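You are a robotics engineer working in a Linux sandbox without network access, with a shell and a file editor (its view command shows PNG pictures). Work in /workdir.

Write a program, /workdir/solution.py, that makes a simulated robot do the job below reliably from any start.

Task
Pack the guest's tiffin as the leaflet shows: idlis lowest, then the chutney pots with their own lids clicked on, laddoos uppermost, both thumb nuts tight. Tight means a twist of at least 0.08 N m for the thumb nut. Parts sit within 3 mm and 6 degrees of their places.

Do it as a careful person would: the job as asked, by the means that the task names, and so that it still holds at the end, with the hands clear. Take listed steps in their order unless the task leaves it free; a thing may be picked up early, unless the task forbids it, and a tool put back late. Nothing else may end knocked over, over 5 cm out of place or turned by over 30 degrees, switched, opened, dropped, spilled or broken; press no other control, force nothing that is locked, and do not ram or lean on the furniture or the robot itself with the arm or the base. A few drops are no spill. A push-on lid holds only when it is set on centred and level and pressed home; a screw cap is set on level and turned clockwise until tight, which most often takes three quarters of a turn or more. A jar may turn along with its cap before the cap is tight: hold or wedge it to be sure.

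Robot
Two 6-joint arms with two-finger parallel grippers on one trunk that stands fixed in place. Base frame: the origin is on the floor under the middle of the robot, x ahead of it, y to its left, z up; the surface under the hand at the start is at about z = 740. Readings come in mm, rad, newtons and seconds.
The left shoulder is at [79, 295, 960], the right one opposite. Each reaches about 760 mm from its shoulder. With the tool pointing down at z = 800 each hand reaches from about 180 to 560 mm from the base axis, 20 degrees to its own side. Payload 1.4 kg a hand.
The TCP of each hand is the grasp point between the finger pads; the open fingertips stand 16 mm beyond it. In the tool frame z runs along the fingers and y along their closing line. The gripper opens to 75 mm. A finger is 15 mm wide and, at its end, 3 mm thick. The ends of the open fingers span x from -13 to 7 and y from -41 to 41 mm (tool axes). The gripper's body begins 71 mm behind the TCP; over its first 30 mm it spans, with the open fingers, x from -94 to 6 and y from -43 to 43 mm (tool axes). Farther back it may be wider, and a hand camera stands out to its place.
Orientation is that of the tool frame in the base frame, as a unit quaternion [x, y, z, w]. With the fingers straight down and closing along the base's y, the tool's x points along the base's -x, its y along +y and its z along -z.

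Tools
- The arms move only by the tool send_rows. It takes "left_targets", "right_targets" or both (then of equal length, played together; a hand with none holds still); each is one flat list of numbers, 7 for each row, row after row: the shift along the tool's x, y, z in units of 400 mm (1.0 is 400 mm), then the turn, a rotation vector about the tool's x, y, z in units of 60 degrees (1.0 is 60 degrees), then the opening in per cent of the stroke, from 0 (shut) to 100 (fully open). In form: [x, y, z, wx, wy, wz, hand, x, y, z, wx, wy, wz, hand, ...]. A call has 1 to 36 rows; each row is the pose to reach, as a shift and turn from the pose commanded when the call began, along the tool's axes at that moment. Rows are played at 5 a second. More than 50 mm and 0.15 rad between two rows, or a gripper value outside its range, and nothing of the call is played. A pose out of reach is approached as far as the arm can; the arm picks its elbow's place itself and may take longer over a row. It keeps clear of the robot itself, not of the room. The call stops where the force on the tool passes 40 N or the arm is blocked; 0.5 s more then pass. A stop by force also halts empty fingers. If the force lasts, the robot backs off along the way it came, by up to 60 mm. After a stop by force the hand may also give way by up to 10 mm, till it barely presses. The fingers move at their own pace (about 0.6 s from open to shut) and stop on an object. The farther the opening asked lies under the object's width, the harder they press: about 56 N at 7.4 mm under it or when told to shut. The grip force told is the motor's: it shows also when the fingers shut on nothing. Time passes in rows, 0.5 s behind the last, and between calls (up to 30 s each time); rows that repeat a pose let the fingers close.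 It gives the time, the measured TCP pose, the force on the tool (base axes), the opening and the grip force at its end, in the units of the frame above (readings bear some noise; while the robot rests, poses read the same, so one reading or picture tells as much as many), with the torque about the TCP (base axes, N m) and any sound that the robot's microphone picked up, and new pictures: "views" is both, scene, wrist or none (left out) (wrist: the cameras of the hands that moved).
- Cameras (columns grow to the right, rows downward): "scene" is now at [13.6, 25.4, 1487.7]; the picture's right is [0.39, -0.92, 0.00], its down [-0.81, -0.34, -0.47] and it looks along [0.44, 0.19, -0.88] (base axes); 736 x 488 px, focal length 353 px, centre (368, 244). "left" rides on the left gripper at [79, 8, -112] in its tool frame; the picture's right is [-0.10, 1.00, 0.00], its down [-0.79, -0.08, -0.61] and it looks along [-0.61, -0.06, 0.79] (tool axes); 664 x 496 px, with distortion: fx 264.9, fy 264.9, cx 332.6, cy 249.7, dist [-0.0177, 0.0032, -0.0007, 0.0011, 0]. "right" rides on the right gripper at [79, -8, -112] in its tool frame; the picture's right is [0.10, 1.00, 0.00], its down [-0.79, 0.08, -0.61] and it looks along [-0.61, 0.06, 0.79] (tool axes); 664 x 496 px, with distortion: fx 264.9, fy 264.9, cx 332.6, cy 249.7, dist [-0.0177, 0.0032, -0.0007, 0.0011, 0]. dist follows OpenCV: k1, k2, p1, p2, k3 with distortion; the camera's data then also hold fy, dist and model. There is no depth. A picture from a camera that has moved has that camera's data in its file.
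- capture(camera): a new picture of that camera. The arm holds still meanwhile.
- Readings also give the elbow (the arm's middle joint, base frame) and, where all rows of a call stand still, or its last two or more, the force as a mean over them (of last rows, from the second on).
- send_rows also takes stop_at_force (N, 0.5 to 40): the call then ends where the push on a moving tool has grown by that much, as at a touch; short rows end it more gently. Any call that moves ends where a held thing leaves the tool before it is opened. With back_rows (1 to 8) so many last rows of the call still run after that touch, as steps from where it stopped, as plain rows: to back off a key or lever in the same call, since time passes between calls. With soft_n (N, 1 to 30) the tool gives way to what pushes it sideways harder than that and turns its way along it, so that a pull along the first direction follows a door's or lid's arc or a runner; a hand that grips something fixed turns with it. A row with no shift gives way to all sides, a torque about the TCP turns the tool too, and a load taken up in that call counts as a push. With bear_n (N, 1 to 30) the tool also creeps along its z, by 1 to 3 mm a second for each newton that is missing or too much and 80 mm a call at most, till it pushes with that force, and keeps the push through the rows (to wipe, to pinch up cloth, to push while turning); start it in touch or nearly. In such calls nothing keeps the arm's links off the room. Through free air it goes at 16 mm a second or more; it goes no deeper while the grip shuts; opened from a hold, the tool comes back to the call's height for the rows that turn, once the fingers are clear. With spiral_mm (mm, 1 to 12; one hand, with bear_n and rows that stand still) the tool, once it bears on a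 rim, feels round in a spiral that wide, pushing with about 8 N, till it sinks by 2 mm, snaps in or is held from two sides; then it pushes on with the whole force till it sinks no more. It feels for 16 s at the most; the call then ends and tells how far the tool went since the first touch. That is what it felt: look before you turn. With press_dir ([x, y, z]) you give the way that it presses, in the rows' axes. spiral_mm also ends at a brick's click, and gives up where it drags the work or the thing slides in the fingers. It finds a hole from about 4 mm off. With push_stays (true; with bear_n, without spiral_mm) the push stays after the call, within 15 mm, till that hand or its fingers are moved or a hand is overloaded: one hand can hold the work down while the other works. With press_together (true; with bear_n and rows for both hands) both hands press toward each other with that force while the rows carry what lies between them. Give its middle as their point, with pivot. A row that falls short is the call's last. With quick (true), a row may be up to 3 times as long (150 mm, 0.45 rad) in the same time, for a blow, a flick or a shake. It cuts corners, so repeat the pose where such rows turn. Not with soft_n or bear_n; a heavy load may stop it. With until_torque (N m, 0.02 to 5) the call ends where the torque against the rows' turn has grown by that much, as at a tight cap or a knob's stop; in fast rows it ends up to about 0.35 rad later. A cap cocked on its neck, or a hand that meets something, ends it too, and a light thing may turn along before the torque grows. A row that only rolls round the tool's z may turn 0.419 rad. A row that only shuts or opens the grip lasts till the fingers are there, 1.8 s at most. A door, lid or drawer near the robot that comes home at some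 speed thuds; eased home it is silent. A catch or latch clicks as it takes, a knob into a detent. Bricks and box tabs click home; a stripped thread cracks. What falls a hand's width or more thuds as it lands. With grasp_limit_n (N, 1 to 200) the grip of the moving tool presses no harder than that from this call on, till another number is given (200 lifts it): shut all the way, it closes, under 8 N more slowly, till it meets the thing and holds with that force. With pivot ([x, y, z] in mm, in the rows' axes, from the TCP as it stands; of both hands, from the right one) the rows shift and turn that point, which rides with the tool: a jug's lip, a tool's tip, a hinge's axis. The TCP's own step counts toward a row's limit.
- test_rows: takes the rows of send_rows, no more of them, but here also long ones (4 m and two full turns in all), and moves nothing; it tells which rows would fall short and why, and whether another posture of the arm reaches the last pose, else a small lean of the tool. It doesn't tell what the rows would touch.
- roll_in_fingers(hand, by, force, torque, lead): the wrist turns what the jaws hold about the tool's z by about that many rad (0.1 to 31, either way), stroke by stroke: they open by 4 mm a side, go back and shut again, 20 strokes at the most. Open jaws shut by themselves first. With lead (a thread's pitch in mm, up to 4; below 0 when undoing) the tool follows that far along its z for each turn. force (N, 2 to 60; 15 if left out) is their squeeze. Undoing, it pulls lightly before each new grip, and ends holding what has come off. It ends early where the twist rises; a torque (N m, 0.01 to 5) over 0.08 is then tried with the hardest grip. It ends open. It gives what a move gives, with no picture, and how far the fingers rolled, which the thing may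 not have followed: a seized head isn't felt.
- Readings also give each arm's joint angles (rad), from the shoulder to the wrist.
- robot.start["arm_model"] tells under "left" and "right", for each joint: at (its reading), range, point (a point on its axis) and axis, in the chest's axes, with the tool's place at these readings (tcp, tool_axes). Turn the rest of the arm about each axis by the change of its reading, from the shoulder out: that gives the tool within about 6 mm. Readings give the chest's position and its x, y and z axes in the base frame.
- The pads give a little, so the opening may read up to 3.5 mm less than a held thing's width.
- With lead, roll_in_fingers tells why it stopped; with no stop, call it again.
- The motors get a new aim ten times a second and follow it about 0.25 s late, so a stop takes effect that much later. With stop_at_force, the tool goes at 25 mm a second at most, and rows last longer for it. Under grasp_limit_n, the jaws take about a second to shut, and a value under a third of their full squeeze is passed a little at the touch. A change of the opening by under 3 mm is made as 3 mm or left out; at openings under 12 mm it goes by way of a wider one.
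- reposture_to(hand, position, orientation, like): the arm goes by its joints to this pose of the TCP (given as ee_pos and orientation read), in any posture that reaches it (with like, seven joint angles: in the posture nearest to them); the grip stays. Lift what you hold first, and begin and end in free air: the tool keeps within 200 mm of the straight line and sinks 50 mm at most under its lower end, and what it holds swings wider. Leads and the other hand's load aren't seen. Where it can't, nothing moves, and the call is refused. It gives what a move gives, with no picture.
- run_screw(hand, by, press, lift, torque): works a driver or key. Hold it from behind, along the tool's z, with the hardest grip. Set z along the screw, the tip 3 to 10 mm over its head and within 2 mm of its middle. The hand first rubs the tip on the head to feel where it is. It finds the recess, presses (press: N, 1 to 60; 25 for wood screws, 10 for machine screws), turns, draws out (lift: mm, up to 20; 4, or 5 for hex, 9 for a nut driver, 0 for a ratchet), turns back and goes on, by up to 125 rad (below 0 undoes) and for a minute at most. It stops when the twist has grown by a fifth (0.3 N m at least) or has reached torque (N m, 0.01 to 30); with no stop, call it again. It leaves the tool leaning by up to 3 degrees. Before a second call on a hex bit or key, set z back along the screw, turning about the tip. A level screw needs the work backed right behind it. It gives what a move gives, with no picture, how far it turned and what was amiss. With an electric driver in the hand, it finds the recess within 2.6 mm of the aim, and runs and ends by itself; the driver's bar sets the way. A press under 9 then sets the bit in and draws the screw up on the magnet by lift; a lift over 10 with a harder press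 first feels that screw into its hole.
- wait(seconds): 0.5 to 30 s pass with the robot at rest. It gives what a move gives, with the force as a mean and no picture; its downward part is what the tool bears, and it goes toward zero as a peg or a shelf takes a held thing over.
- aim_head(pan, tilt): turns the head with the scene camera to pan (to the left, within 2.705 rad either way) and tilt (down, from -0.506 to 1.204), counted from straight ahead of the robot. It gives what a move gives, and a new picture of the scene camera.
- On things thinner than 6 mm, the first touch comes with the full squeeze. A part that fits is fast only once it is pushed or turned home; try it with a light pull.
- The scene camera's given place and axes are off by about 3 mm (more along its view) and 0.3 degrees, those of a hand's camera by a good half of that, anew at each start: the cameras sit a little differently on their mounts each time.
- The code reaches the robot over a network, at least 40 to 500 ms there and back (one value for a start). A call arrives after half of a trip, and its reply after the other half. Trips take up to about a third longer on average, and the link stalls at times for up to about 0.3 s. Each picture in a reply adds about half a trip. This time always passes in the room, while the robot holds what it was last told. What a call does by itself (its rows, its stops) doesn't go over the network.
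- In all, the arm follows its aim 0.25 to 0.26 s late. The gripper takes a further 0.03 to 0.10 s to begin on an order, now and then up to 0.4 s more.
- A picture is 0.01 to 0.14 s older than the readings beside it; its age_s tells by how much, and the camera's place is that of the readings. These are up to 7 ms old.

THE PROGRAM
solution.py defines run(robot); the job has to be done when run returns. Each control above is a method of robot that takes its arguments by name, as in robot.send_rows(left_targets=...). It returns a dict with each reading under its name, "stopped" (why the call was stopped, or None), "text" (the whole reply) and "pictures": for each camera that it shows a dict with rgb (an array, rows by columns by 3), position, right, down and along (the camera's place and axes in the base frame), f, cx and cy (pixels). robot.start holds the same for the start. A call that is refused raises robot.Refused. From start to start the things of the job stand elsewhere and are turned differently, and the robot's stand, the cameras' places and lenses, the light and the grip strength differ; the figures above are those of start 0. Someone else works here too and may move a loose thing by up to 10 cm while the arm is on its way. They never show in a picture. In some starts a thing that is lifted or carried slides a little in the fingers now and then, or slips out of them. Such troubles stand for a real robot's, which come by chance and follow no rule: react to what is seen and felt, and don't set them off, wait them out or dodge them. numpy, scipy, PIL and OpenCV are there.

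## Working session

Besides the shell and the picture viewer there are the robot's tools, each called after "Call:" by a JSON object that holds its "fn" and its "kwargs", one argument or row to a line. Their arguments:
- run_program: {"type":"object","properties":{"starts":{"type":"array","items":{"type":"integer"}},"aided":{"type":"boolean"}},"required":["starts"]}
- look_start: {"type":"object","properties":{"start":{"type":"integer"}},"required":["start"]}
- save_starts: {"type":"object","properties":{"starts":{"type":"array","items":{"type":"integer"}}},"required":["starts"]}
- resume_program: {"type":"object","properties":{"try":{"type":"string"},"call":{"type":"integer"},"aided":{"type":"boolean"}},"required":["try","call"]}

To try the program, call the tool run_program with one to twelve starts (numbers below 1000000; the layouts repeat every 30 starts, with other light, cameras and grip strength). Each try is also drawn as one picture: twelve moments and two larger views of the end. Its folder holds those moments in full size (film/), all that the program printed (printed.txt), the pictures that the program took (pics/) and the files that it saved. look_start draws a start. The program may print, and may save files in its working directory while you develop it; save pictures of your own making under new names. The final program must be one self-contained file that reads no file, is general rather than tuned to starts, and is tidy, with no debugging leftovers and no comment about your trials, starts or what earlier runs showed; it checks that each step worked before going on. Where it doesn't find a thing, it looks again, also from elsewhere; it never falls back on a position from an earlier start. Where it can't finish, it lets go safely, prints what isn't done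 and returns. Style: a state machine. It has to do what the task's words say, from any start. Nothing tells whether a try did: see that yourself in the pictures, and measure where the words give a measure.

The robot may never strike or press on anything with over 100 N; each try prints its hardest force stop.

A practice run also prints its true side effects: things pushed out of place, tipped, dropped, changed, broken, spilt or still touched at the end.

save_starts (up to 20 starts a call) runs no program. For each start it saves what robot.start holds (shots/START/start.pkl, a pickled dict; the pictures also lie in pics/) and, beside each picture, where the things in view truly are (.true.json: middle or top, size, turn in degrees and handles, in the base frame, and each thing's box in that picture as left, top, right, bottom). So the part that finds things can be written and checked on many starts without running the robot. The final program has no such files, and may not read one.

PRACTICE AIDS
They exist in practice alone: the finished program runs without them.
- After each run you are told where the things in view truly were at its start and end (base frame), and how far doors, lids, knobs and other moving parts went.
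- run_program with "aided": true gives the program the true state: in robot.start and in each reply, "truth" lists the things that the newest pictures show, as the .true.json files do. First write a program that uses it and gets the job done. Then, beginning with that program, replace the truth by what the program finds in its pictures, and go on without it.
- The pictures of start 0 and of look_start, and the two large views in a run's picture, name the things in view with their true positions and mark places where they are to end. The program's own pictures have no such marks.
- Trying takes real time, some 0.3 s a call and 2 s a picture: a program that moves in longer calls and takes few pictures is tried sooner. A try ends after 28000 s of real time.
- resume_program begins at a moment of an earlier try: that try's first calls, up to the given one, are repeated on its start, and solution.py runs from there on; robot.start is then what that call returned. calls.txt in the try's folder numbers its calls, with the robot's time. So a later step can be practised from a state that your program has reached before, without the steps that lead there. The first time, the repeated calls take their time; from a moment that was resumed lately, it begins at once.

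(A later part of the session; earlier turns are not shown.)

```bash
cd /workdir; cat src/08_arm.py src/09_skills.py
```

```text
# ------------------------------------------------------------------ moving

class Setback(Exception):
    """A step did not go as planned."""


class Arm(Hand):
    """Moves one hand to true poses, and keeps the estimate up to date while it does."""

    MOST_ROWS = 36
    STRAY_PACE = 0.014      # rad a row: the readings cannot follow a faster change of the elbow's error
    USUAL_LAG = spread(0.4, 0.4, 2.0, 2.2)
    STIFFNESS = np.array([80, 80, 80, 10, 10, 10]) * 1e3    # of the joints, N mm per rad

    def __init__(self, robot, world, side):
        super().__init__(world, robot.start, side)
        self.robot, self.reply = robot, robot.start
        self.command = self.chain.tool
        self.opening = STROKE
        self.load = None
        self.parked = False

    def pose(self):
        return self.tool.pose()

    def take(self, reply):
        self.reply = reply
        self.read(reply)
        if reply["stopped"] or "out of reach" in reply["text"]:
            self.command = self.linkage.reading
        return reply

    def play(self, commands, opening=None, **options):
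        """Sends commanded poses as rows, up to the first stop."""
        self.parked = False
        self.opening = self.opening if opening is None else float(np.clip(opening, 0, STROKE))
        path = [self.command]
        for command in commands:
            twist = twist_between(path[-1], command)
            count = int(max(norm(twist[3:]) / 45, norm(twist[:3]) / 0.14)) + 1
            path += [blend(path[-1], command, (k + 1) / count) for k in range(count)]
        for first in range(1, len(path), self.MOST_ROWS):
            rows, origin = [], inverse(self.command)
            for self.command in path[first:first + self.MOST_ROWS]:
                step = origin @ self.command
                rows += [*step[:3, 3] / 400, *rotvec(step[:3, :3]) / (60 * DEG), 100 * self.opening / STROKE]
            reply = self.take(self.robot.send_rows(**{self.side + "_targets": [float(v) for v in rows]}, **options))
            if reply["stopped"]:
                break
        return self.reply

    def reading_for(self, true):
        return self.linkage.reading_for(true @ inverse(self.tool.local))

    def lag(self):
        """How far the command is ahead of the tool, beyond what the load calls for."""
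        return twist_between(self.burdened(self.linkage.reading), self.command)

    def travel(self, legs, stride=28.0, lead=np.zeros(6), **options):
        """Follows legs of true poses, easing in and out of each, with the command ahead by the twist `lead`."""
        commands = []
        for leg in legs:
            steps = np.array([twist_between(a, b) for a, b in itertools.pairwise(leg)])
            way = np.r_[0, np.cumsum(np.max([norm(steps[:, 3:]), 300 * norm(steps[:, :3]),
                                             stride * np.abs(np.diff(self.linkage.straying(leg))) / self.STRAY_PACE], axis=0))]
            if way[-1] < 0.5:
                continue
            count = int(way[-1] / stride + 2.5)
            speeds = np.minimum(np.minimum(np.arange(count), np.arange(count)[::-1]) + 1, 3)
            for station in np.interp(np.cumsum(speeds) / speeds.sum() * way[-1], way, np.arange(len(leg))):
                index = min(int(station), len(leg) - 2)
                true = nudged(leg[index], steps[index] * (station - index))
                commands.append(nudged(self.burdened(self.reading_for(true)), lead))
        return self.play(commands + commands[-1:], **options) if commands else self.reply

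    def slide(self, goal, stride=6.0, **options):
        """Goes straight and slowly to a pose nearby."""
        lead = np.clip(0.5 * self.lag(), -self.USUAL_LAG, self.USUAL_LAG)
        lead[5] = np.clip(goal[2, 3] - self.pose()[2, 3], -self.USUAL_LAG[5], self.USUAL_LAG[5])
        return self.travel([straight(self.pose(), goal, 10.0)], stride, lead, **options)

    def miss(self, goal, marks):
        """How far points on the tool lie from where they would at the goal, sideways counting most."""
        return norm((carry(self.pose(), marks) - carry(goal, marks)) * [1, 1, 0.5]).max()

    def settle(self, goal, marks, tolerance=0.5, tries=5):
        """Works off the lag of the soft joints, unless something holds the hand back."""
        for _ in range(tries):
            if self.miss(goal, marks) < tolerance or self.lag()[3:] @ unit(goal[:3, 3] - self.pose()[:3, 3]) > 9:
                break
            twist = 0.7 * twist_between(self.pose(), goal)
            twist *= min(1.0, 6.0 / max(norm(twist[3:]), 100 * norm(twist[:3])))
            self.play([nudged(self.command, twist * share) for share in (0.5, 1.0, 1.0)])
        return self.miss(goal, marks)

    def jiggle(self, radius):
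        """Circles the load, bearing down a little, so that it drops into what it has caught on."""
        middle = shifted(self.command, -1.5 * UP)
        self.play([shifted(middle, radius * heading(a * DEG)) for a in range(0, 361, 30)] + [middle, middle])

    def shape(self):
        return Shape(self, max(self.width, self.opening), self.load)

    def go(self, goal):
        """Goes to a pose by a way that is clear of everything."""
        legs = plan_route(self, Clutter(self.world), self.pose(), goal, self.shape())
        if legs is None:
            raise Setback("no clear way for the %s hand" % self.side)
        if self.travel(legs)["stopped"]:
            raise Setback("the %s hand was stopped: %s" % (self.side, self.reply["stopped"]))

    def set_fingers(self, opening, force=200, rows=2):
        return self.play([self.command] * rows, opening, grasp_limit_n=force)

    def bearing(self, start, force, point):
        """The command that makes the soft joints bear down on a point of the tool where `start` holds them."""
        q = self.chain.solve(start)
        if np.isnan(q).any():
            return start
        _, points, axes = self.chain.frames(q)
        moments = np.sum(np.cross(carry(start, point) - points, -force * UP) * axes, axis=1)
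        return self.chain.forward(q + moments / self.STIFFNESS)

    def burdened(self, command, share=1.0):
        """The same for holding up the load."""
        if self.load is None:
            return command
        return self.bearing(command, -share * GRIPS[self.load.kind].weight, self.load.local[:3, 3])

    def look(self, least=SURE):
        """Takes a picture and learns from it; gives the things that it shows."""
        picture = self.picture(self.play([self.command], views="wrist"))
        found = self.world.follow(picture, self.camera)
        if self.calibrated:
            found.update(self.world.discover(picture, self.camera, self.world.unaccounted(), least))
        for tin in [thing for thing in found if thing.kind is TIN and isinstance(thing.parent, Thing)]:
            found.update(self.world.rummage(picture, self.camera, tin))
        return found

    def inspect(self, thing, *tried):
        """Looks down on a thing from close above, if need be from three sides; tells whether it was seen."""
        tried, middle = list(tried), self.world.tin_around(thing) or thing
        while len(tried) < 3:
            view = plan_view_of(self, Clutter(self.world), carry(middle.pose(), thing.kind.height * UP), tried)
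            if view is not None:
                self.go(view)
            if thing in self.look():
                return True
            tried.append(self.pose())
        return False

    def rise(self):
        """Goes straight up until the hand and its load are clear of all around them."""
        clutter, shape = Clutter(self.world), self.shape()
        ways = np.array([shifted(self.pose(), height * UP) for height in range(20, 220, 20)])
        ways = ways[np.cumprod(np.isfinite(strain(self, ways[None]))) > 0]
        if len(ways):
            self.slide(next((T for T in ways[1:] if clutter.gap_at(T, shape) > 15), ways[-1]), 10)

    def lower_and_open(self):
        """Lets the load go on whatever is under it."""
        self.slide(shifted(self.pose(), (TABLE_Z - self.load.pose()[2, 3]) * UP), stop_at_force=8)
        self.load = None
        self.set_fingers(self.width + 10, rows=3)
        self.rise()

    def park(self):
        """Goes high up, out of the other arm's way and the head's view."""
        if not self.parked:
            self.go(pose(tool_axes(0, 80 * DEG), self.chain.base * [1, 1, 0] + [330, 0, 1270]))
            self.parked = True


# ------------------------------------------------------------------ handling

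FINGERTIPS = np.array([[0, 20, 10.0], [0, -20, 10.0]])
# Height of the underside of a part's holes above its foot.
HOLES_AT = {TIN: EAR_TOP - 3, LID: LID_TOP - 3, HANDLE: 0.0}
TIGHT = 0.15    # N m
# Where a hole is sought, in turn, if it is not where it seems: along the line of sight, across it, and turned (degrees).
PROBES = ((0, 0, 0), (1.6, 0, 0), (-1.6, 0, 0), (0.8, 1.4, 1), (-0.8, -1.4, -1), (-0.8, 1.4, -1), (0.8, -1.4, 1),
          (3.2, 0, 0), (-3.2, 0, 0))


def marks_of(kind):
    """Two points of a part that tell how well it lies."""
    x = ROD_X if kind.skin is None else 0.0
    return np.array([[x, 0, HOLES_AT.get(kind, 0.0)], [-x, 0, HOLES_AT.get(kind, 0.0)]])


class Worker(Arm):
    """What one hand can do with the parts.  Goals are functions, as every picture moves them a little."""

    def sight(self, thing):
        """Makes sure that a thing is still where the hand is heading."""
        before = thing.pose()
        if thing not in self.look() and thing.loose and thing.exposed > 0.45:
            thing.doubted = True
            raise Setback("the %s is not to be seen" % thing.kind.name)
        moved = twist_between(before, thing.pose())
        if norm(moved[3:]) > 10 or (thing.kind.skin is None and norm(moved[:3]) > 10 * DEG):
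            raise Setback("the %s has moved" % thing.kind.name)

    def grips(self, kind):
        width = GRIPS[kind].width
        return max(0.5 * width, width - 9, 1.8) < self.width < width + 6

    def load_marks(self):
        return carry(self.load.local, marks_of(self.load.kind))

    def pick(self, thing, grasp):
        kind, grip, packed = thing.kind, GRIPS[thing.kind], not thing.loose

        def goal(back):
            tool = thing.pose() @ grasp
            return shifted(tool, back * (UP if packed else -tool[:3, 2]))

        self.set_fingers(grip.width + (SNUG if packed else grip.gap), rows=1)
        self.go(hover_over(thing.pose() @ grasp, not packed))
        self.sight(thing)
        near = kind.height - grip.height + grip.depth + 4
        self.slide(goal(near), 10)
        self.sight(thing)
        self.settle(goal(near), FINGERTIPS, 2.0)
        self.slide(goal(0))
        if self.settle(goal(0), FINGERTIPS, 1.0 if packed else 1.5) > 3:
            raise Setback("the fingers do not get down to the %s" % kind.name)
        self.set_fingers(0, grip.force, 3)
        if not self.grips(kind):
            raise Setback("the fingers missed the %s" % kind.name)
        in_hand = inverse(self.pose()) @ thing.pose()
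        thing.pinch = carry(in_hand, pinch_of(kind, grasp)) * [1, 0, 1]
        self.load = thing
        thing.reset(self.tool, shifted(in_hand, thing.pinch - carry(in_hand, pinch_of(kind, grasp))), np.zeros(6))
        thing.loosen(spread(2.5, 4.0, 1.0, 1.2) if kind.skin is None else spread(0.8, 0, 0.8, 1.0), thing.pinch)
        self.play([self.burdened(self.command, share) for share in (0.5, 1.0)])
        self.slide(shifted(self.pose(), 14 * UP))
        self.watch()
        if packed:
            self.rise()

    def watch(self, sliding=1.0):
        """Measures how the load sits in the fingers; gives all that was seen."""
        thing = self.load
        if not self.grips(thing.kind):
            raise Setback("the %s has slipped out" % thing.kind.name)
        thing.jolt(0.2 * sliding)
        for frame in self.world.of_kind(FRAME):
            frame.jolt(0.04)
        return self.look()

    def bring_over(self, base, target):
        """Carries the load over the pose target() on a base; gives the tool's pose for each height above that."""
        thing, clutter = self.load, Clutter(self.world)
        placed = plan_place(self, clutter, thing.kind, target(), thing.local)[1]
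        if placed is None:
            raise Setback("the %s cannot be put in as it is held" % thing.kind.name)
        variant, planned = inverse(target()) @ placed, target()

        def goal(height):
            return shifted(target() @ variant @ inverse(thing.local), height * UP)

        self.go(goal(rise_over(clutter, planned)))
        seen, tiffin = self.watch(2.0), self.world.tiffin()
        if base and not set(tiffin) & set(seen) and not set(tiffin) & set(self.watch()):
            tiffin[0].doubted = True
            raise Setback("the tiffin is not to be seen")
        if norm(target()[:3, 3] - planned[:3, 3]) > 10:
            return self.bring_over(base, target)
        return goal

    def probing(self, goal, ahead, across, turn):
        """A goal that is a little off, as seen from the camera."""
        def aim(height):
            tool = goal(height)
            foot = carry(tool, self.load.local[:3, 3])
            sight = unit((foot - carry(tool, self.camera.local[:3, 3])) * [1, 1, 0])
            R = rot_z(turn * DEG)
            return pose(R, foot - R @ foot + ahead * sight + across * np.cross(UP, sight)) @ tool
        return aim

    def line_up(self, goal, height, tolerance):
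        """Brings the load exactly over its place."""
        if self.slide(goal(height + 1), 10)["stopped"] or self.miss(goal(height), FINGERTIPS) > 10:
            raise Setback("something is in the way of the %s" % self.load.kind.name)
        for _ in range(3):
            self.watch(0.4)
            if self.miss(goal(height), self.load_marks()) < 1.3 * tolerance:
                return
            self.settle(goal(height), self.load_marks(), tolerance, 3)

    def height_over(self, target):
        """How far the highest mark of the load still is above its place."""
        marks = marks_of(self.load.kind)
        return (carry(self.load.pose(), marks) - carry(target(), marks))[:, 2].max()

    def let_go(self, base, wider):
        """Opens the fingers and rises clear."""
        self.play([self.burdened(self.command, share) for share in (-0.5, -1.0)])
        thing, self.load = self.load, None
        grip = GRIPS[thing.kind]
        self.set_fingers(max(self.width, grip.width) + wider, rows=3)
        thing.put_on(base)
        self.slide(shifted(self.pose(), (thing.kind.height - grip.height + grip.depth + 12) * UP))

    def set_down(self, base, target):
        """Puts the load on the table or into a tin."""
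        over, grip = self.bring_over(base, target), GRIPS[self.load.kind]
        inward = unit((base.pose() - target())[:3, 3] * [1, 1, 0]) if base else np.zeros(3)

        def goal(height):
            return shifted(over(height), np.clip(height / 10, grip.short, 2.5) * inward)

        for height in (92, 44, 6) if base else (12,):
            if height + 8 < self.height_over(target):
                self.line_up(goal, height, 1.2 if height > 10 and base else 0.8 if base else 2.5)
        idlis = Clutter(self.world, [thing for thing in self.world.things if thing.kind is not IDLI or thing.loose])
        last = next((height for height in range(3) if idlis.gap_at(goal(height), Shape(self, grip.width + SNUG), 0) > 4.5), 3)
        last *= base is not None        # an idli that the fingers brush on opening slips away to the wall
        self.slide(goal(last))
        self.settle(goal(last - 0.3), self.load_marks(), 0.8 if base else 2.0, 3)
        if base and self.height_over(target) > grip.early + last + 4:
            raise Setback("something is in the way of the %s" % self.load.kind.name)
        self.let_go(base, SNUG if base else 12)

    def thread(self, frame, target):
        """Lowers the load with its holes over the rods."""
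        thing = self.load
        over = self.bring_over(frame, target)
        entry = carry(frame.pose(), ROD_TOP * UP)[2] - carry(target(), marks_of(thing.kind))[:, 2].mean()
        within = entry - 12
        for attempt, probe in enumerate(PROBES[:1] + PROBES):
            goal = self.probing(over, *probe)
            self.line_up(goal, entry + 4, 0.5)
            self.slide(goal(within), 2.5)
            seen = thing in self.watch()
            if self.height_over(target) < entry - 5:
                break
            if attempt % 3 == 0 and not seen:
                self.measure_aside(goal(entry + 25))
        else:
            raise Setback("the %s does not go onto the rods" % thing.kind.name)
        for height in np.linspace(within, 4, 2 + int(within / 60))[1:] if within > 10 else []:
            self.slide(goal(height), 8)
            self.watch()
        self.slide(goal(-1), 3)
        self.watch()
        for radius in (3, 5, 7):
            if self.height_over(target) > 2.5 and not thing.doubted:
                self.jiggle(radius)
                self.watch()
        self.let_go(frame, 10)

    def measure_aside(self, over):
        """Holds the load over the bare table for a moment, where steel shows well."""
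        self.slide(over, 10)
        aside = plan_backdrop(self, self.world, over)
        if aside is not None:
            self.go(aside)
            self.watch(3.0)
            self.go(over)

    def snap_on(self, pot, target):
        """Sets a lid on its pot and presses it home."""
        goal = self.bring_over(pot, target)
        for height in (30, 10):
            self.line_up(goal, height, 0.6)
        self.slide(goal(-1), 2)
        self.settle(goal(0), self.load_marks(), 0.8, 2)
        self.set_fingers(0, 28)
        start, foot = self.command, self.load_marks()[0]
        for low, high in itertools.pairwise((0, 13, 18, 23, 28, 33)):
            reply = self.play([self.bearing(start, force, foot) for force in [*np.linspace(low, high, 7)[1:], high]])
            if "snap" in reply["text"] or reply["stopped"]:
                break
        if not reply["stopped"]:
            self.play([self.bearing(start, force, foot) for force in np.linspace(high, 0, 7)])
        if "snap" not in reply["text"]:
            self.slide(goal(35))
            raise Setback("the %s does not click on" % self.load.kind.name)
        cap = self.load
        self.let_go(pot, 5)
        self.world.join(pot, cap)

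    def start_nut(self, frame, target):
        """Sets a nut on the end of its rod, where it sinks to the first turn of the thread."""
        over, self.load.turns = self.bring_over(frame, target), 0.0
        misses = []     # the heights at which it has met the rod's end tell that better than the pictures do
        for probe in PROBES + PROBES[:3]:
            goal = self.probing(over, *probe)
            self.line_up(goal, NUT_SINKS + 4, 0.5)
            self.slide(goal(-3), 2)
            for radius in (0, 3):
                if radius:
                    self.jiggle(radius)
                self.watch(0.4)
                height = self.height_over(target)
                if height < max([0.1 * NUT_SINKS, *(miss - 0.7 * NUT_SINKS for miss in misses)]):
                    self.settle(goal(min(height, -0.5)), self.load_marks(), 0.8, 2)
                    return self.let_go(frame, NUT_PLAY)
            misses.append(min(height, NUT_SINKS + 1))
        raise Setback("the nut does not go onto its rod")

    def screw(self, nut, stroke):
        """Turns a nut, stroke by stroke, until it is tight; false if it spins without taking on its thread."""
        def poses():
            return [shifted(tool, nut.pose()[:3, 3]) for tool in stroke]

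        self.set_fingers(GRIPS[NUT].width + NUT_PLAY, rows=1)
        self.go(shifted(poses()[0], 45 * UP))
        self.find_tiffin(nut)
        self.slide(shifted(poses()[0], 14 * UP), 10)
        self.settle(shifted(poses()[0], 14 * UP), FINGERTIPS, 1.5, 3)
        self.slide(poses()[0])
        stops = 0
        while nut.turns < NUT_TURNS + 3.5:
            self.look()
            self.settle(poses()[0], FINGERTIPS, 1.2, 2)
            turned, stopped = self.twist(nut, poses())
            stops = stops + 1 if stopped else 0
            if stopped and stops > 1 and nut.turns > NUT_TURNS - 1.5:
                break
            if stops > 4 or (turned < 5 * DEG and not stopped):
                raise Setback("the nut is stuck above its seat")
            self.travel([[self.pose(), *poses()[min(round(turned / (10 * DEG)), len(stroke) - 1)::-1]]], 40)
        self.slide(shifted(self.pose(), 35 * UP))
        return stops > 1

    def twist(self, nut, poses):
        """Makes one stroke; gives its angle, and whether it ended because the twist rose to TIGHT."""
        self.set_fingers(0, 24 if nut.turns < NUT_TURNS + 1 else 45)
        if not self.grips(NUT):
            raise Setback("the fingers missed the nut")
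        start = yaw_of(self.pose())
        stopped = self.travel([poses], 40, until_torque=TIGHT)["stopped"]
        turned = wrap(start - yaw_of(self.pose()) - 2.8) + 2.8
        self.set_fingers(GRIPS[NUT].width + NUT_PLAY)
        nut.turns += turned / (2 * np.pi)
        nut.local = shifted(nut.local, -np.clip(nut.local[2, 3] - NUT_SEAT, 0, LEAD * abs(turned) / (2 * np.pi)) * UP)
        nut.belief.loosen(nut, spread(0, 0, 0, 0.1))
        nut.parent.jolt(0.3)
        return turned, "torque" in (stopped or "")

    def find_tiffin(self, nut):
        """Makes sure that the tiffin still stands where the hand is heading."""
        before, tiffin = nut.pose(), self.world.tiffin()
        if not {nut, *tiffin} & set(self.look()):
            tiffin[0].doubted = True
            raise Setback("the tiffin is not to be seen")
        if norm(nut.pose()[:3, 3] - before[:3, 3]) > 10:
            raise Setback("the tiffin has moved")

    def drag(self, thing, tool, shift):
        """Draws a flat thing over the table with the shut fingertips."""
        def goal(height):
            return shifted(thing.pose() @ tool, height * UP)

        self.set_fingers(0, 10)
        self.go(goal(35))
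        self.sight(thing)
        self.slide(goal(5))
        self.settle(goal(5), [SHUT_TIP], 1.5)
        self.slide(goal(0), 2)
        lag, start = twist_between(self.reading_for(goal(0)), self.command), goal(0)
        shares = np.r_[0, 0, 0, np.linspace(0, 1, 20), 1, 1]
        forces = np.r_[3, 6, np.full(22, 8), 0]
        self.play([self.bearing(nudged(self.reading_for(shifted(start, share * shift)), lag), force, SHUT_TIP)
                   for share, force in zip(shares, forces)])
        thing.local = shifted(thing.local, shift)
        thing.jolt(2.0)
        self.slide(shifted(self.pose(), 40 * UP))
        self.look()
```

```bash
cd /workdir; cat src/10_job.py; cat dev/hooks.py dev/x4.py dev/x6.py dev/mk.sh dev/st.py
```

```text
# ------------------------------------------------------------------ the job

PATIENCE = 8        # setbacks that one step may take, and as many detours
DETOUR_COST = 6.0   # of setting a thing down on the way to take it better


@dataclass(eq=False)
class Step:
    """One picture of the leaflet: a part goes to `place`, in the axes of the part that `base` brought."""
    kind: Kind
    base: "Step" = None
    place: np.ndarray = None
    thing: Thing = None
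    done: bool = False
    setbacks: int = 0
    detours: int = 0
    retakes: int = 0

    @property
    def inside(self):
        return self.base is not None and self.base.kind is TIN

    def target(self):
        return self.place if self.base is None else self.base.thing.pose() @ self.place

    def astray(self):
        """Whether the part lies off its place, by a measure that grows milder each time it is taken up again."""
        off = self.thing.local[:3, 3] - self.place[:3, 3]
        if self.kind in (HANDLE, NUT):      # these are either on the rods, or far off
            marks = marks_of(self.kind)
            return off[2] > 4 or norm(carry(self.thing.local, marks) - carry(self.place, marks)).max() > 8
        allowed = (2.3 if self.inside else 2.8) + 0.3 * self.retakes
        return max(norm(off[:2]), abs(off[2])) > allowed or (self.kind.skin is None and tilt_of(self.thing.local) > 3 * DEG)


def leaflet():
    steps = [frame := Step(FRAME)]

    def add(kind, base, z, radius=0.0, degrees=0):
        steps.append(Step(kind, base, pose(np.eye(3), radius * heading(degrees * DEG) + z * UP)))
        return steps[-1]

    tin = add(TIN, frame, TIN_SEAT)
    for degrees in (210, 330, 90):
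        add(IDLI, tin, TIN_FLOOR, IDLI_RING, degrees)
    tin = add(TIN, frame, TIN_SEAT + TIN_PITCH)
    pots = [add(kind, tin, TIN_FLOOR, POT_RING, degrees) for kind, degrees in zip(POTS, (90, 270))]
    for kind, pot in zip(CAPS, pots):
        add(kind, pot, CAP_SEAT)
    tin = add(TIN, frame, TIN_SEAT + 2 * TIN_PITCH)
    for degrees in (45, 135, 225, 315):
        add(LADDOO, tin, TIN_FLOOR, LADDOO_RING, degrees)
    add(LID, frame, TIN_SEAT + 3 * TIN_PITCH)
    add(HANDLE, frame, NUT_SEAT - STRIP_TOP)
    for degrees in (0, 180):
        add(NUT, frame, ROD_TOP - NUT_SINKS, ROD_X, degrees)
    return steps


@dataclass
class Move:
    """Bringing one thing to a step's place, or else to a spot on the table."""
    arm: Worker
    thing: Thing
    grasp: np.ndarray
    spot: np.ndarray = None


HEAD_VIEWS = ((0.55, 0.95), (-0.15, 1.0))
# x, y, yaw and pitch (degrees) from which each hand looks over its side of the table.
OVERVIEWS = {"left": ((400, 330, 0, 12), (380, 420, 25, 16), (330, 300, 75, 8), (330, 250, -80, 8), (400, 60, -35, 24)),
             "right": ((400, -200, 10, 12), (340, -260, -70, 8), (330, -200, 95, 8), (400, -20, 35, 24), (300, -80, 20, 0))}


class Job:
    """The state machine.  Each state is a method that does its work and returns the next state.

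    survey -> choose -> fetch -> put_in -> check -> choose ... -> tighten -> finish
    choose may also lead to search, to drag, or by fetch to set_aside; a setback leads to recover.
    """

    def __init__(self, robot):
        self.robot, self.world = robot, World()
        self.arms = [Worker(robot, self.world, side) for side in SIDES]
        self.head = Head(self.world)
        self.steps = leaflet()
        first, second = self.steps[-2:]
        self.loose_nuts = [first, second, first]    # the first is tried once more when both bear
        self.arm = self.move = None

    @property
    def step(self):
        return next((step for step in self.steps if not step.done), next(iter(self.loose_nuts), None))

    def run(self):
        state = self.survey
        while state is not None:
            state = self.attempt(state)

    def attempt(self, state):
        try:
            return state()
        except Exception as setback:
            print("Setback:", setback)
            step = self.step or self.steps[-1]
            step.setbacks += 1
            return self.recover if step.setbacks < PATIENCE + 3 else self.finish

    def use(self, arm):
        """Gets the other hand out of the way."""
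        for self.arm in self.arms:
            if self.arm is not arm:
                self.arm.park()
        self.arm = arm
        return arm

    def look_from_head(self, least=SURE):
        self.use(None)
        for pan, tilt in HEAD_VIEWS:
            picture = self.head.picture(self.robot.aim_head(pan=pan, tilt=tilt))
            self.world.follow(picture, self.head.camera)
            self.world.discover(picture, self.head.camera, self.world.unaccounted(), least)
            yield picture

    def look_from_hand(self, arm, least=SURE, aside=0.0):
        for x, y, yaw, pitch in OVERVIEWS[arm.side]:
            view = pose(tool_axes(yaw * DEG, pitch * DEG), [x, y, 960] + aside * heading(np.pi + 2.4 * self.step.setbacks))
            if Clutter(self.world).gap_at(view, arm.shape()) > 10 and (not aside or np.isfinite(strain(arm, view[None, None]))):
                self.use(arm).go(view)
                yield arm.look(least)

    def supply(self):
        """The things that could serve the present step."""
        if self.step.thing in self.world.things:
            return [self.step.thing]
        used = [step.thing for step in self.steps if step.done]
        spare = [thing for thing in self.world.of_kind(self.step.kind) if thing not in used]
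        return [thing for thing in spare if not thing.loose] or [thing for thing in spare if not thing.doubted]

    def ready(self):
        """Whether it is known where the frame and a part for the present step are."""
        return self.supply() and self.steps[0].thing not in self.world.unaccounted()

    def plan(self, things, place, spot=None):
        """Picks the best hand, thing and grasp for filling a place, if there is any; gives each hand's plan."""
        plans = sorted((Transfer(arm, self.world, things, place) for arm in self.arms),
                       key=lambda plan: plan.cost + 0.5 * plan.hand.parked)
        self.move = plans[0].thing and Move(plans[0].hand, plans[0].thing, plans[0].grasp, spot)
        return plans

    def put_aside(self, things, *reaches):
        """Plans to bring one of these things to a free spot in reach of a group of hands; the first groups are better."""
        self.step.detours += 1
        thing, awkward = things[0], []
        for hands in reaches:
            for spot in plan_aside(self.world, hands, thing, self.steps[0].place):
                cost = self.plan(things, spot, spot)[0].cost
                if cost < 15:
                    return self.fetch
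                awkward += [(cost, self.move)] * bool(self.move)
        cost, tool, spot, arm = min(((*plan_drag(arm, self.world, thing), arm) for arm in self.arms), key=lambda plan: plan[0])
        if tool is None and awkward:
            self.move = min(awkward, key=lambda plan: plan[0])[1]
            return self.fetch
        if tool is None:
            thing.failed_grasps.clear()
            if thing.loose and thing.kind is not FRAME:
                self.world.lose(thing)
            raise Setback("neither hand can take the %s" % thing.kind.name)
        self.move = Move(arm, thing, tool, spot)
        return self.drag

    # -------------------------------------------------------------- states

    def survey(self):
        """Finds the parts and the room, and calibrates both hands against them."""
        for arm in self.arms:
            arm.find_fingers(Picture(self.robot.start["pictures"][arm.side]))
        for picture in self.look_from_head():
            self.world.room.take_in(picture, self.head.camera.pose())
        self.world.room.work_out(self.world.things)
        for arm in self.arms[::-1]:
            list(self.look_from_hand(arm))
        self.world.room.work_out(self.world.things)
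        return self.search if self.world.unaccounted() else self.choose

    def search(self):
        """Looks again, and from elsewhere, for what is missing."""
        for least, aside in ((SURE, 0), (SURE, 50), (TRUSTED, 0)):
            views = [self.look_from_head(least), *(self.look_from_hand(arm, least, aside) for arm in self.arms)]
            for _ in itertools.chain(*views):
                if not self.world.unaccounted():
                    return self.choose
            for thing in self.world.of_kind(self.step.kind):
                if thing.doubted and thing.loose and not self.ready():
                    self.world.lose(thing)
        if self.ready():
            return self.choose
        self.step.setbacks += 2
        raise Setback("the %s is nowhere to be seen" % self.step.kind.name)

    def choose(self):
        """Plans the next move."""
        step, self.move = self.step, None
        if step is None or max(step.setbacks, step.detours) >= PATIENCE:
            return self.finish
        if step.done:
            return self.tighten
        if not self.ready():
            return self.search
        if step.kind is FRAME:
            step.thing = self.supply()[0]
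            step.place, in_the_way = plan_stand(self.world, self.arms, step.thing)
            if not in_the_way and step.detours < PATIENCE - 3:
                in_the_way = hemmed_in(self.world, self.arms, step.place)
            if in_the_way:
                return self.put_aside(in_the_way[:1], self.arms, self.arms[:1], self.arms[1:])
            if np.allclose(step.place[:3, 3], step.thing.pose()[:3, 3]):
                step.thing.align_with(step.place)
                step.done = True
                return self.choose
        plans = self.plan(self.supply(), step.target())
        if self.move and (plans[0].cost < DETOUR_COST or step.detours > 1 or not self.move.thing.loose):
            return self.fetch
        handiest = min(plans, key=Transfer.ideal_cost)
        if self.move and plans[0].cost < handiest.ideal_cost() + DETOUR_COST:
            return self.fetch
        return self.put_aside(self.supply(), [handiest.hand], self.arms)

    def drag(self):
        move = self.move
        self.use(move.arm).drag(move.thing, move.grasp, move.spot[:3, 3] - move.thing.pose()[:3, 3])
        return self.choose

    def fetch(self):
        move = self.move
        move.thing.failed_grasps.append((move.arm, move.thing.pose() @ move.grasp))
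        self.use(move.arm).pick(move.thing, move.grasp)
        move.thing.failed_grasps.clear()
        return self.put_in if move.spot is None else self.set_aside

    def set_aside(self):
        self.arm.set_down(None, lambda: self.move.spot)
        self.arm.look()
        return self.choose

    def put_in(self):
        step, arm = self.step, self.arm
        base = step.base and step.base.thing
        if step.kind in HOLES_AT:
            arm.thread(base, step.target)
        elif step.kind in CAPS:
            arm.snap_on(base, step.target)
            step.done, step.base.done = True, False     # the pot is looked at anew, as pressing may have shifted it
        elif step.kind is NUT:
            arm.start_nut(base, step.target)
        else:
            arm.set_down(base, step.target)
        step.thing = self.move.thing
        return self.check

    def check(self):
        """Looks whether the part rests at its place, and those beside it still at theirs; any other is taken up again."""
        step, arm = self.step, self.arm
        seen = step.thing in arm.look()
        arm.rise()
        mates = [other for other in self.steps if other.done and other.inside and other.base is step.base]
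        for mate in mates:
            mate.thing.put_on(mate.base.thing)
        seen |= arm.inspect(step.thing)
        if not seen and step.thing.exposed > 0.5 and step.kind not in (FRAME, HANDLE):
            self.world.lose(step.thing)
            raise Setback("the %s is not where it was put" % step.kind.name)
        if step.kind.skin is None:
            step.thing.align_with(step.place)
        step.done = True
        judged = mates + [step] * (seen and step.base is not None)
        if any(other.astray() for other in judged):
            arm.inspect(step.thing, arm.pose())
        for other in judged:
            if other.astray():
                print("Setback: the %s does not sit right" % other.kind.name)
                other.done, other.retakes, other.setbacks = False, other.retakes + 1, other.setbacks + 1
        if step.done and step.base is not None and not step.inside:
            step.thing.seat(step.place)
        return self.choose

    def tighten(self):
        step = self.step
        seat = step.target()[:3, 3] + (NUT_SEAT - step.place[2, 3]) * UP
        stroke, arm = max(((plan_stroke(arm, Clutter(self.world, [step.thing]), seat), arm) for arm in self.arms),
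                          key=lambda plan: len(plan[0]))
        if len(stroke) < 3:
            raise Setback("neither hand has room to turn the nut")
        if not self.use(arm).screw(step.thing, stroke):
            step.done = False
            raise Setback("the nut does not take on its thread")
        self.loose_nuts.remove(step)
        return self.choose

    def recover(self):
        """Gets the hand free, and finds out how things stand."""
        arm = self.arm
        if arm is None:
            return self.choose
        if arm.load is not None and arm.grips(arm.load.kind):
            arm.rise()
            arm.watch(3.0)
            spots = plan_aside(self.world, [arm], arm.load, self.steps[0].place)
            self.move = Move(arm, arm.load, None, spots[self.step.setbacks % len(spots)])
            return self.set_aside
        if arm.load is not None:
            self.world.lose(arm.load)
            arm.load = None
        arm.set_fingers(arm.width + 5 if arm.opening < arm.width - 1 else arm.opening)
        arm.rise()
        arm.look()
        if self.step.inside and self.step.thing in self.world.things and not self.step.thing.loose:
            self.step.thing.jolt(0.6)
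            return self.check
        if self.move and self.move.thing in self.world.things:
            arm.inspect(self.move.thing)
        for tin in [step.thing for step in self.steps if step.kind is TIN and step.done][-1:]:
            if self.world.missing:
                arm.inspect(tin)
        return self.search if self.world.unaccounted() else self.choose

    def finish(self):
        """Lets go of everything, clears the hands away and tells what is not done."""
        for arm in self.arms:
            try:
                if arm.load is not None and arm.grips(arm.load.kind):
                    arm.lower_and_open()
                arm.park()
            except Exception as setback:
                print("Setback:", setback)
        for step in self.steps:
            if not step.done:
                print("Not done: putting in the", step.kind.name)
        for _ in set(self.loose_nuts):
            print("Not done: tightening a thumb nut")


def run(robot):
    Job(robot).run()
# ---- dev hooks: overlays on each look, truth comparisons, saved states
DEV=dict(robot=None,job=None,tag=''); T0=time.time()
LAYOUTS={0: [457, 213], 1: [508, 150], 2: [467, 232], 3: [435, 156], 4: [458, 129], 5: [468, 86], 6: [480, 104], 7: [468, 173], 8: [478, 124], 9: [564, 114], 10: [527, 169], 11: [475, 99], 12: [475, 140], 13: [398, 170], 14: [460, 140], 15: [444, 85], 16: [415, 172], 17: [524, 80], 18: [377, 207], 19: [460, 124], 20: [474, 154], 21: [491, 67], 22: [487, 2], 23: [552, 132], 24: [375, 240], 25: [425, 240], 26: [503, 164], 27: [505, 156], 28: [534, -5], 29: [488, 124]}
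def layout(robot):
    f=[t for t in robot.start.get('truth',[]) if t['name']=='tiffin frame']
    return min(LAYOUTS,key=lambda s:norm(np.array(LAYOUTS[s])-f[0]['centre'][:2])) if f else None
def skip(job,*kinds):
    job.steps[:]=[s for s in job.steps if s.kind not in kinds]
_follow=World.follow
LOOKS={}
def follow(self,picture,camera,*a,**k):
    import io
    room,self.room=self.room,None; b=io.BytesIO(); _P(b).dump((self,camera,picture.white,DEV.get('width'))); self.room=room; open('raw/%04d.look'%DEV['robot'].n,'wb').write(b.getvalue())
    f=_follow(self,picture,camera,*a,**k); DEV['last']=(picture,camera,f); return f
World.follow=follow
def cmp(th):
    c=carry(th.pose(),[0,0,th.kind.height/2]); T=[t for t in DEV['robot'].truth if th.kind in (NAMES.get(t['name']),CLOSED.get(NAMES.get(t['name'])))]
    if not T: return ''
    t=min(T,key=lambda t:norm(c-t['centre']))
    return '' if norm(c-t['centre'])>30 else ' | truth %s yaw %d tilt %d z %s'%(np.array(t['centre']),t['yaw'],t['tilt'],t['foot_top_z'])
_look=Arm.look
def look(self,*a,**k):
    before=self.load.local if self.load else None; DEV['width']=self.width
    f=_look(self,*a,**k); p,cam,_=DEV['last']; n=self.robot.n
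    overlay(p,cam,self.world.things,'o_%04d_%s.jpg'%(n,DEV['tag']),f)
    job=DEV['job']; th=self.load or (job.move.thing if job.move else None); o=''
    if th:
        o=' %s %s %s'%(th.kind.name,'%.2f/%.2f'%(f[th].support,f[th].seen) if th in f else 'UNSEEN',show(th.pose()))+cmp(th)
        if self.load: t=twist_between(before,th.local); o+=' inhand '+str(np.r_[t[:3]/DEG,t[3:]].round(1))
    d=[t.kind.name for t in self.world.things if t.doubted and t.loose]
    print('  #%d look %d%s'%(n,len(f),o),*(['doubted',d] if d else []))
    return f
Arm.look=look
_settle=Arm.settle
def settle(self,goal,marks,*a,**k):
    m=self.miss(goal,marks); n=self.robot.n; r=_settle(self,goal,marks,*a,**k); print('    settle %.1f -> %.1f (%d)'%(m,r,self.robot.n-n)); return r
Arm.settle=settle
_sf=Arm.set_fingers
def set_fingers(self,opening,*a,**k):
    r=_sf(self,opening,*a,**k); print('    #%d fingers %.1f -> %.1f  F %.1f'%(self.robot.n,opening,self.width,r[self.side+'_grip_force'])); return r
Arm.set_fingers=set_fingers
_astray=Step.astray
def astray(self):
    print('   RESULT' if self is DEV.get('step') else '   mate',self.kind.name,show(self.thing.local),'off',twist_between(self.place,self.thing.local)[3:].round(1)); return _astray(self)
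Step.astray=astray
_twist=Worker.twist
def twist(self,nut,poses):
    t,s=_twist(self,nut,poses); print('    stroke %.0f %s turns %.2f z %.1f'%(t/DEG,s,nut.turns,nut.local[2,3]-NUT_SEAT)); return t,s
Worker.twist=twist
_probing=Worker.probing
def probing(self,goal,*p):
    if any(p): print('    probe',p)
    return _probing(self,goal,*p)
Worker.probing=probing
_attempt=Job.attempt
def attempt(self,state):
    def traced():
        try: return state()
        except Setback: raise
        except Exception: print('Error',traceback.format_exc()); raise
    DEV['step']=self.step.base if self.step and self.step.kind in CAPS else self.step
    return _attempt(self,traced)
Job.attempt=attempt
def dev_run(robot,job,state,stop=lambda job,name:False):
    DEV.update(robot=robot,job=job)
    try:
        while state is not None:
            name=state.__name__; st=job.step; k=job.steps.index(st) if st else 99; DEV['tag']='%d%s'%(k,name); t0=time.process_time()
            if name in ('choose',): save_state(robot,job,DEV['tag'])
            if stop(job,name): break
            print('#%d == %s step %d %s'%(robot.n,name,k,st and st.kind.name))
            state=job.attempt(state)
            if name=='choose' and job.move and state in (job.fetch,job.drag): m=job.move; print('   plan',m.arm.side,m.thing.kind.name,show(m.thing.pose()),'pitch %.0f'%(pitch_of(m.grasp)/DEG),'to',show(m.spot if m.spot is not None else job.step.target()),'%.1fs'%(time.process_time()-t0))
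    except Exception:
        print(traceback.format_exc())
    finally:
        robot.save(); print('END clock',robot.log[-1][2].get('clock'),'cpu %.0f'%time.process_time(),'real %.0f'%(time.time()-T0))
def resume(robot,path):
    robot=Logged(robot); job=load_state(robot,path)
    return robot,job
def run(robot):
    robot=Logged(robot); job=Job(robot); dev_run(robot,job,job.survey)
def find_state(robot):
    clock=robot.start['clock']; tcp=np.array(robot.start['left_ee_pos']); best=[]
    for run,call in RESUME:
        r=pickle.load(open(f'/workdir/runs/{run}/log.pkl','rb'))
        try: first=int(open(f'/workdir/runs/{run}/first.txt').read())
        except OSError: first=0
        r=r[call-first][2]; best.append((abs(r['clock']-clock)/3+norm(tcp-r['left_ee_pos'])+norm(np.array(robot.start['right_ee_pos'])-r['right_ee_pos']),run,call))
    _,run,call=min(best); open('first.txt','w').write(str(call))
    return resume(robot,glob.glob(f'/workdir/runs/{run}/state_{call:04d}*')[0])
RESUME=[('021_start7',25),('021_start0',25)]
def run(robot):
    robot,job=find_state(robot); DEV.update(robot=robot,job=job)
    try:
        for arm in job.arms:
            job.use(arm); sw=(-25 if arm.side=='left' else 25)*DEG
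            def at(r): return pose(tool_axes(sw,10*DEG),arm.chain.base*[1,1,0]+r*heading(sw)+1000*UP)
            rs=np.arange(300,600,0.5); b=arm.chain.solve(np.array([at(r) for r in rs]))[:,2]-0.24
            def P(bend): return at(rs[np.nanargmin(abs(b-bend))])
            arm.go(P(1.3)); arm.look()
            def visit(bend,rows,pics):
                s=arm.command; arm.play([blend(s,P(bend),(k+1)/rows) for k in range(rows)],views='wrist')
                for k in range(pics): arm.play([arm.command],views='wrist')
                print(robot.n,arm.side,bend)
            visit(1.3,2,1)
            for bend in (1.1,0.9,0.75,0.6,0.5,0.4,0.3,0.2): visit(bend,3,2)
            visit(0.9,3,4); visit(0.3,3,4); visit(0.9,20,2); visit(0.3,20,2); visit(0.6,3,3); visit(1.3,3,3)
    except Exception: print(traceback.format_exc())
    robot.save()
def run(robot):
    robot=Logged(robot); job=Job(robot); count=[0]
    def stop(job,name):
        count[0]+=name=='recover'
        return count[0]>9 or robot.log[-1][2].get('clock',0)>3400
    dev_run(robot,job,job.survey,stop)
#!/bin/bash
# mk.sh extra...: solution.py = src modules + harness + hooks + extra
cd /workdir; cat src/*.py dev/harness.py dev/hooks.py "$@" > solution.py; python3 -m py_compile solution.py
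import sys,time,io,pickle,glob; sys.path.insert(0,'/workdir/dev')
from relook import *
def state(run,call): return U(open(glob.glob(f'/workdir/runs/{run}/state_{call:04d}*')[0],'rb')).load()
def show(T): return '%s yaw %.0f tilt %.0f'%(np.round(T[:3,3],1),yaw_of(T)/DEG,tilt_of(T)/DEG)
```

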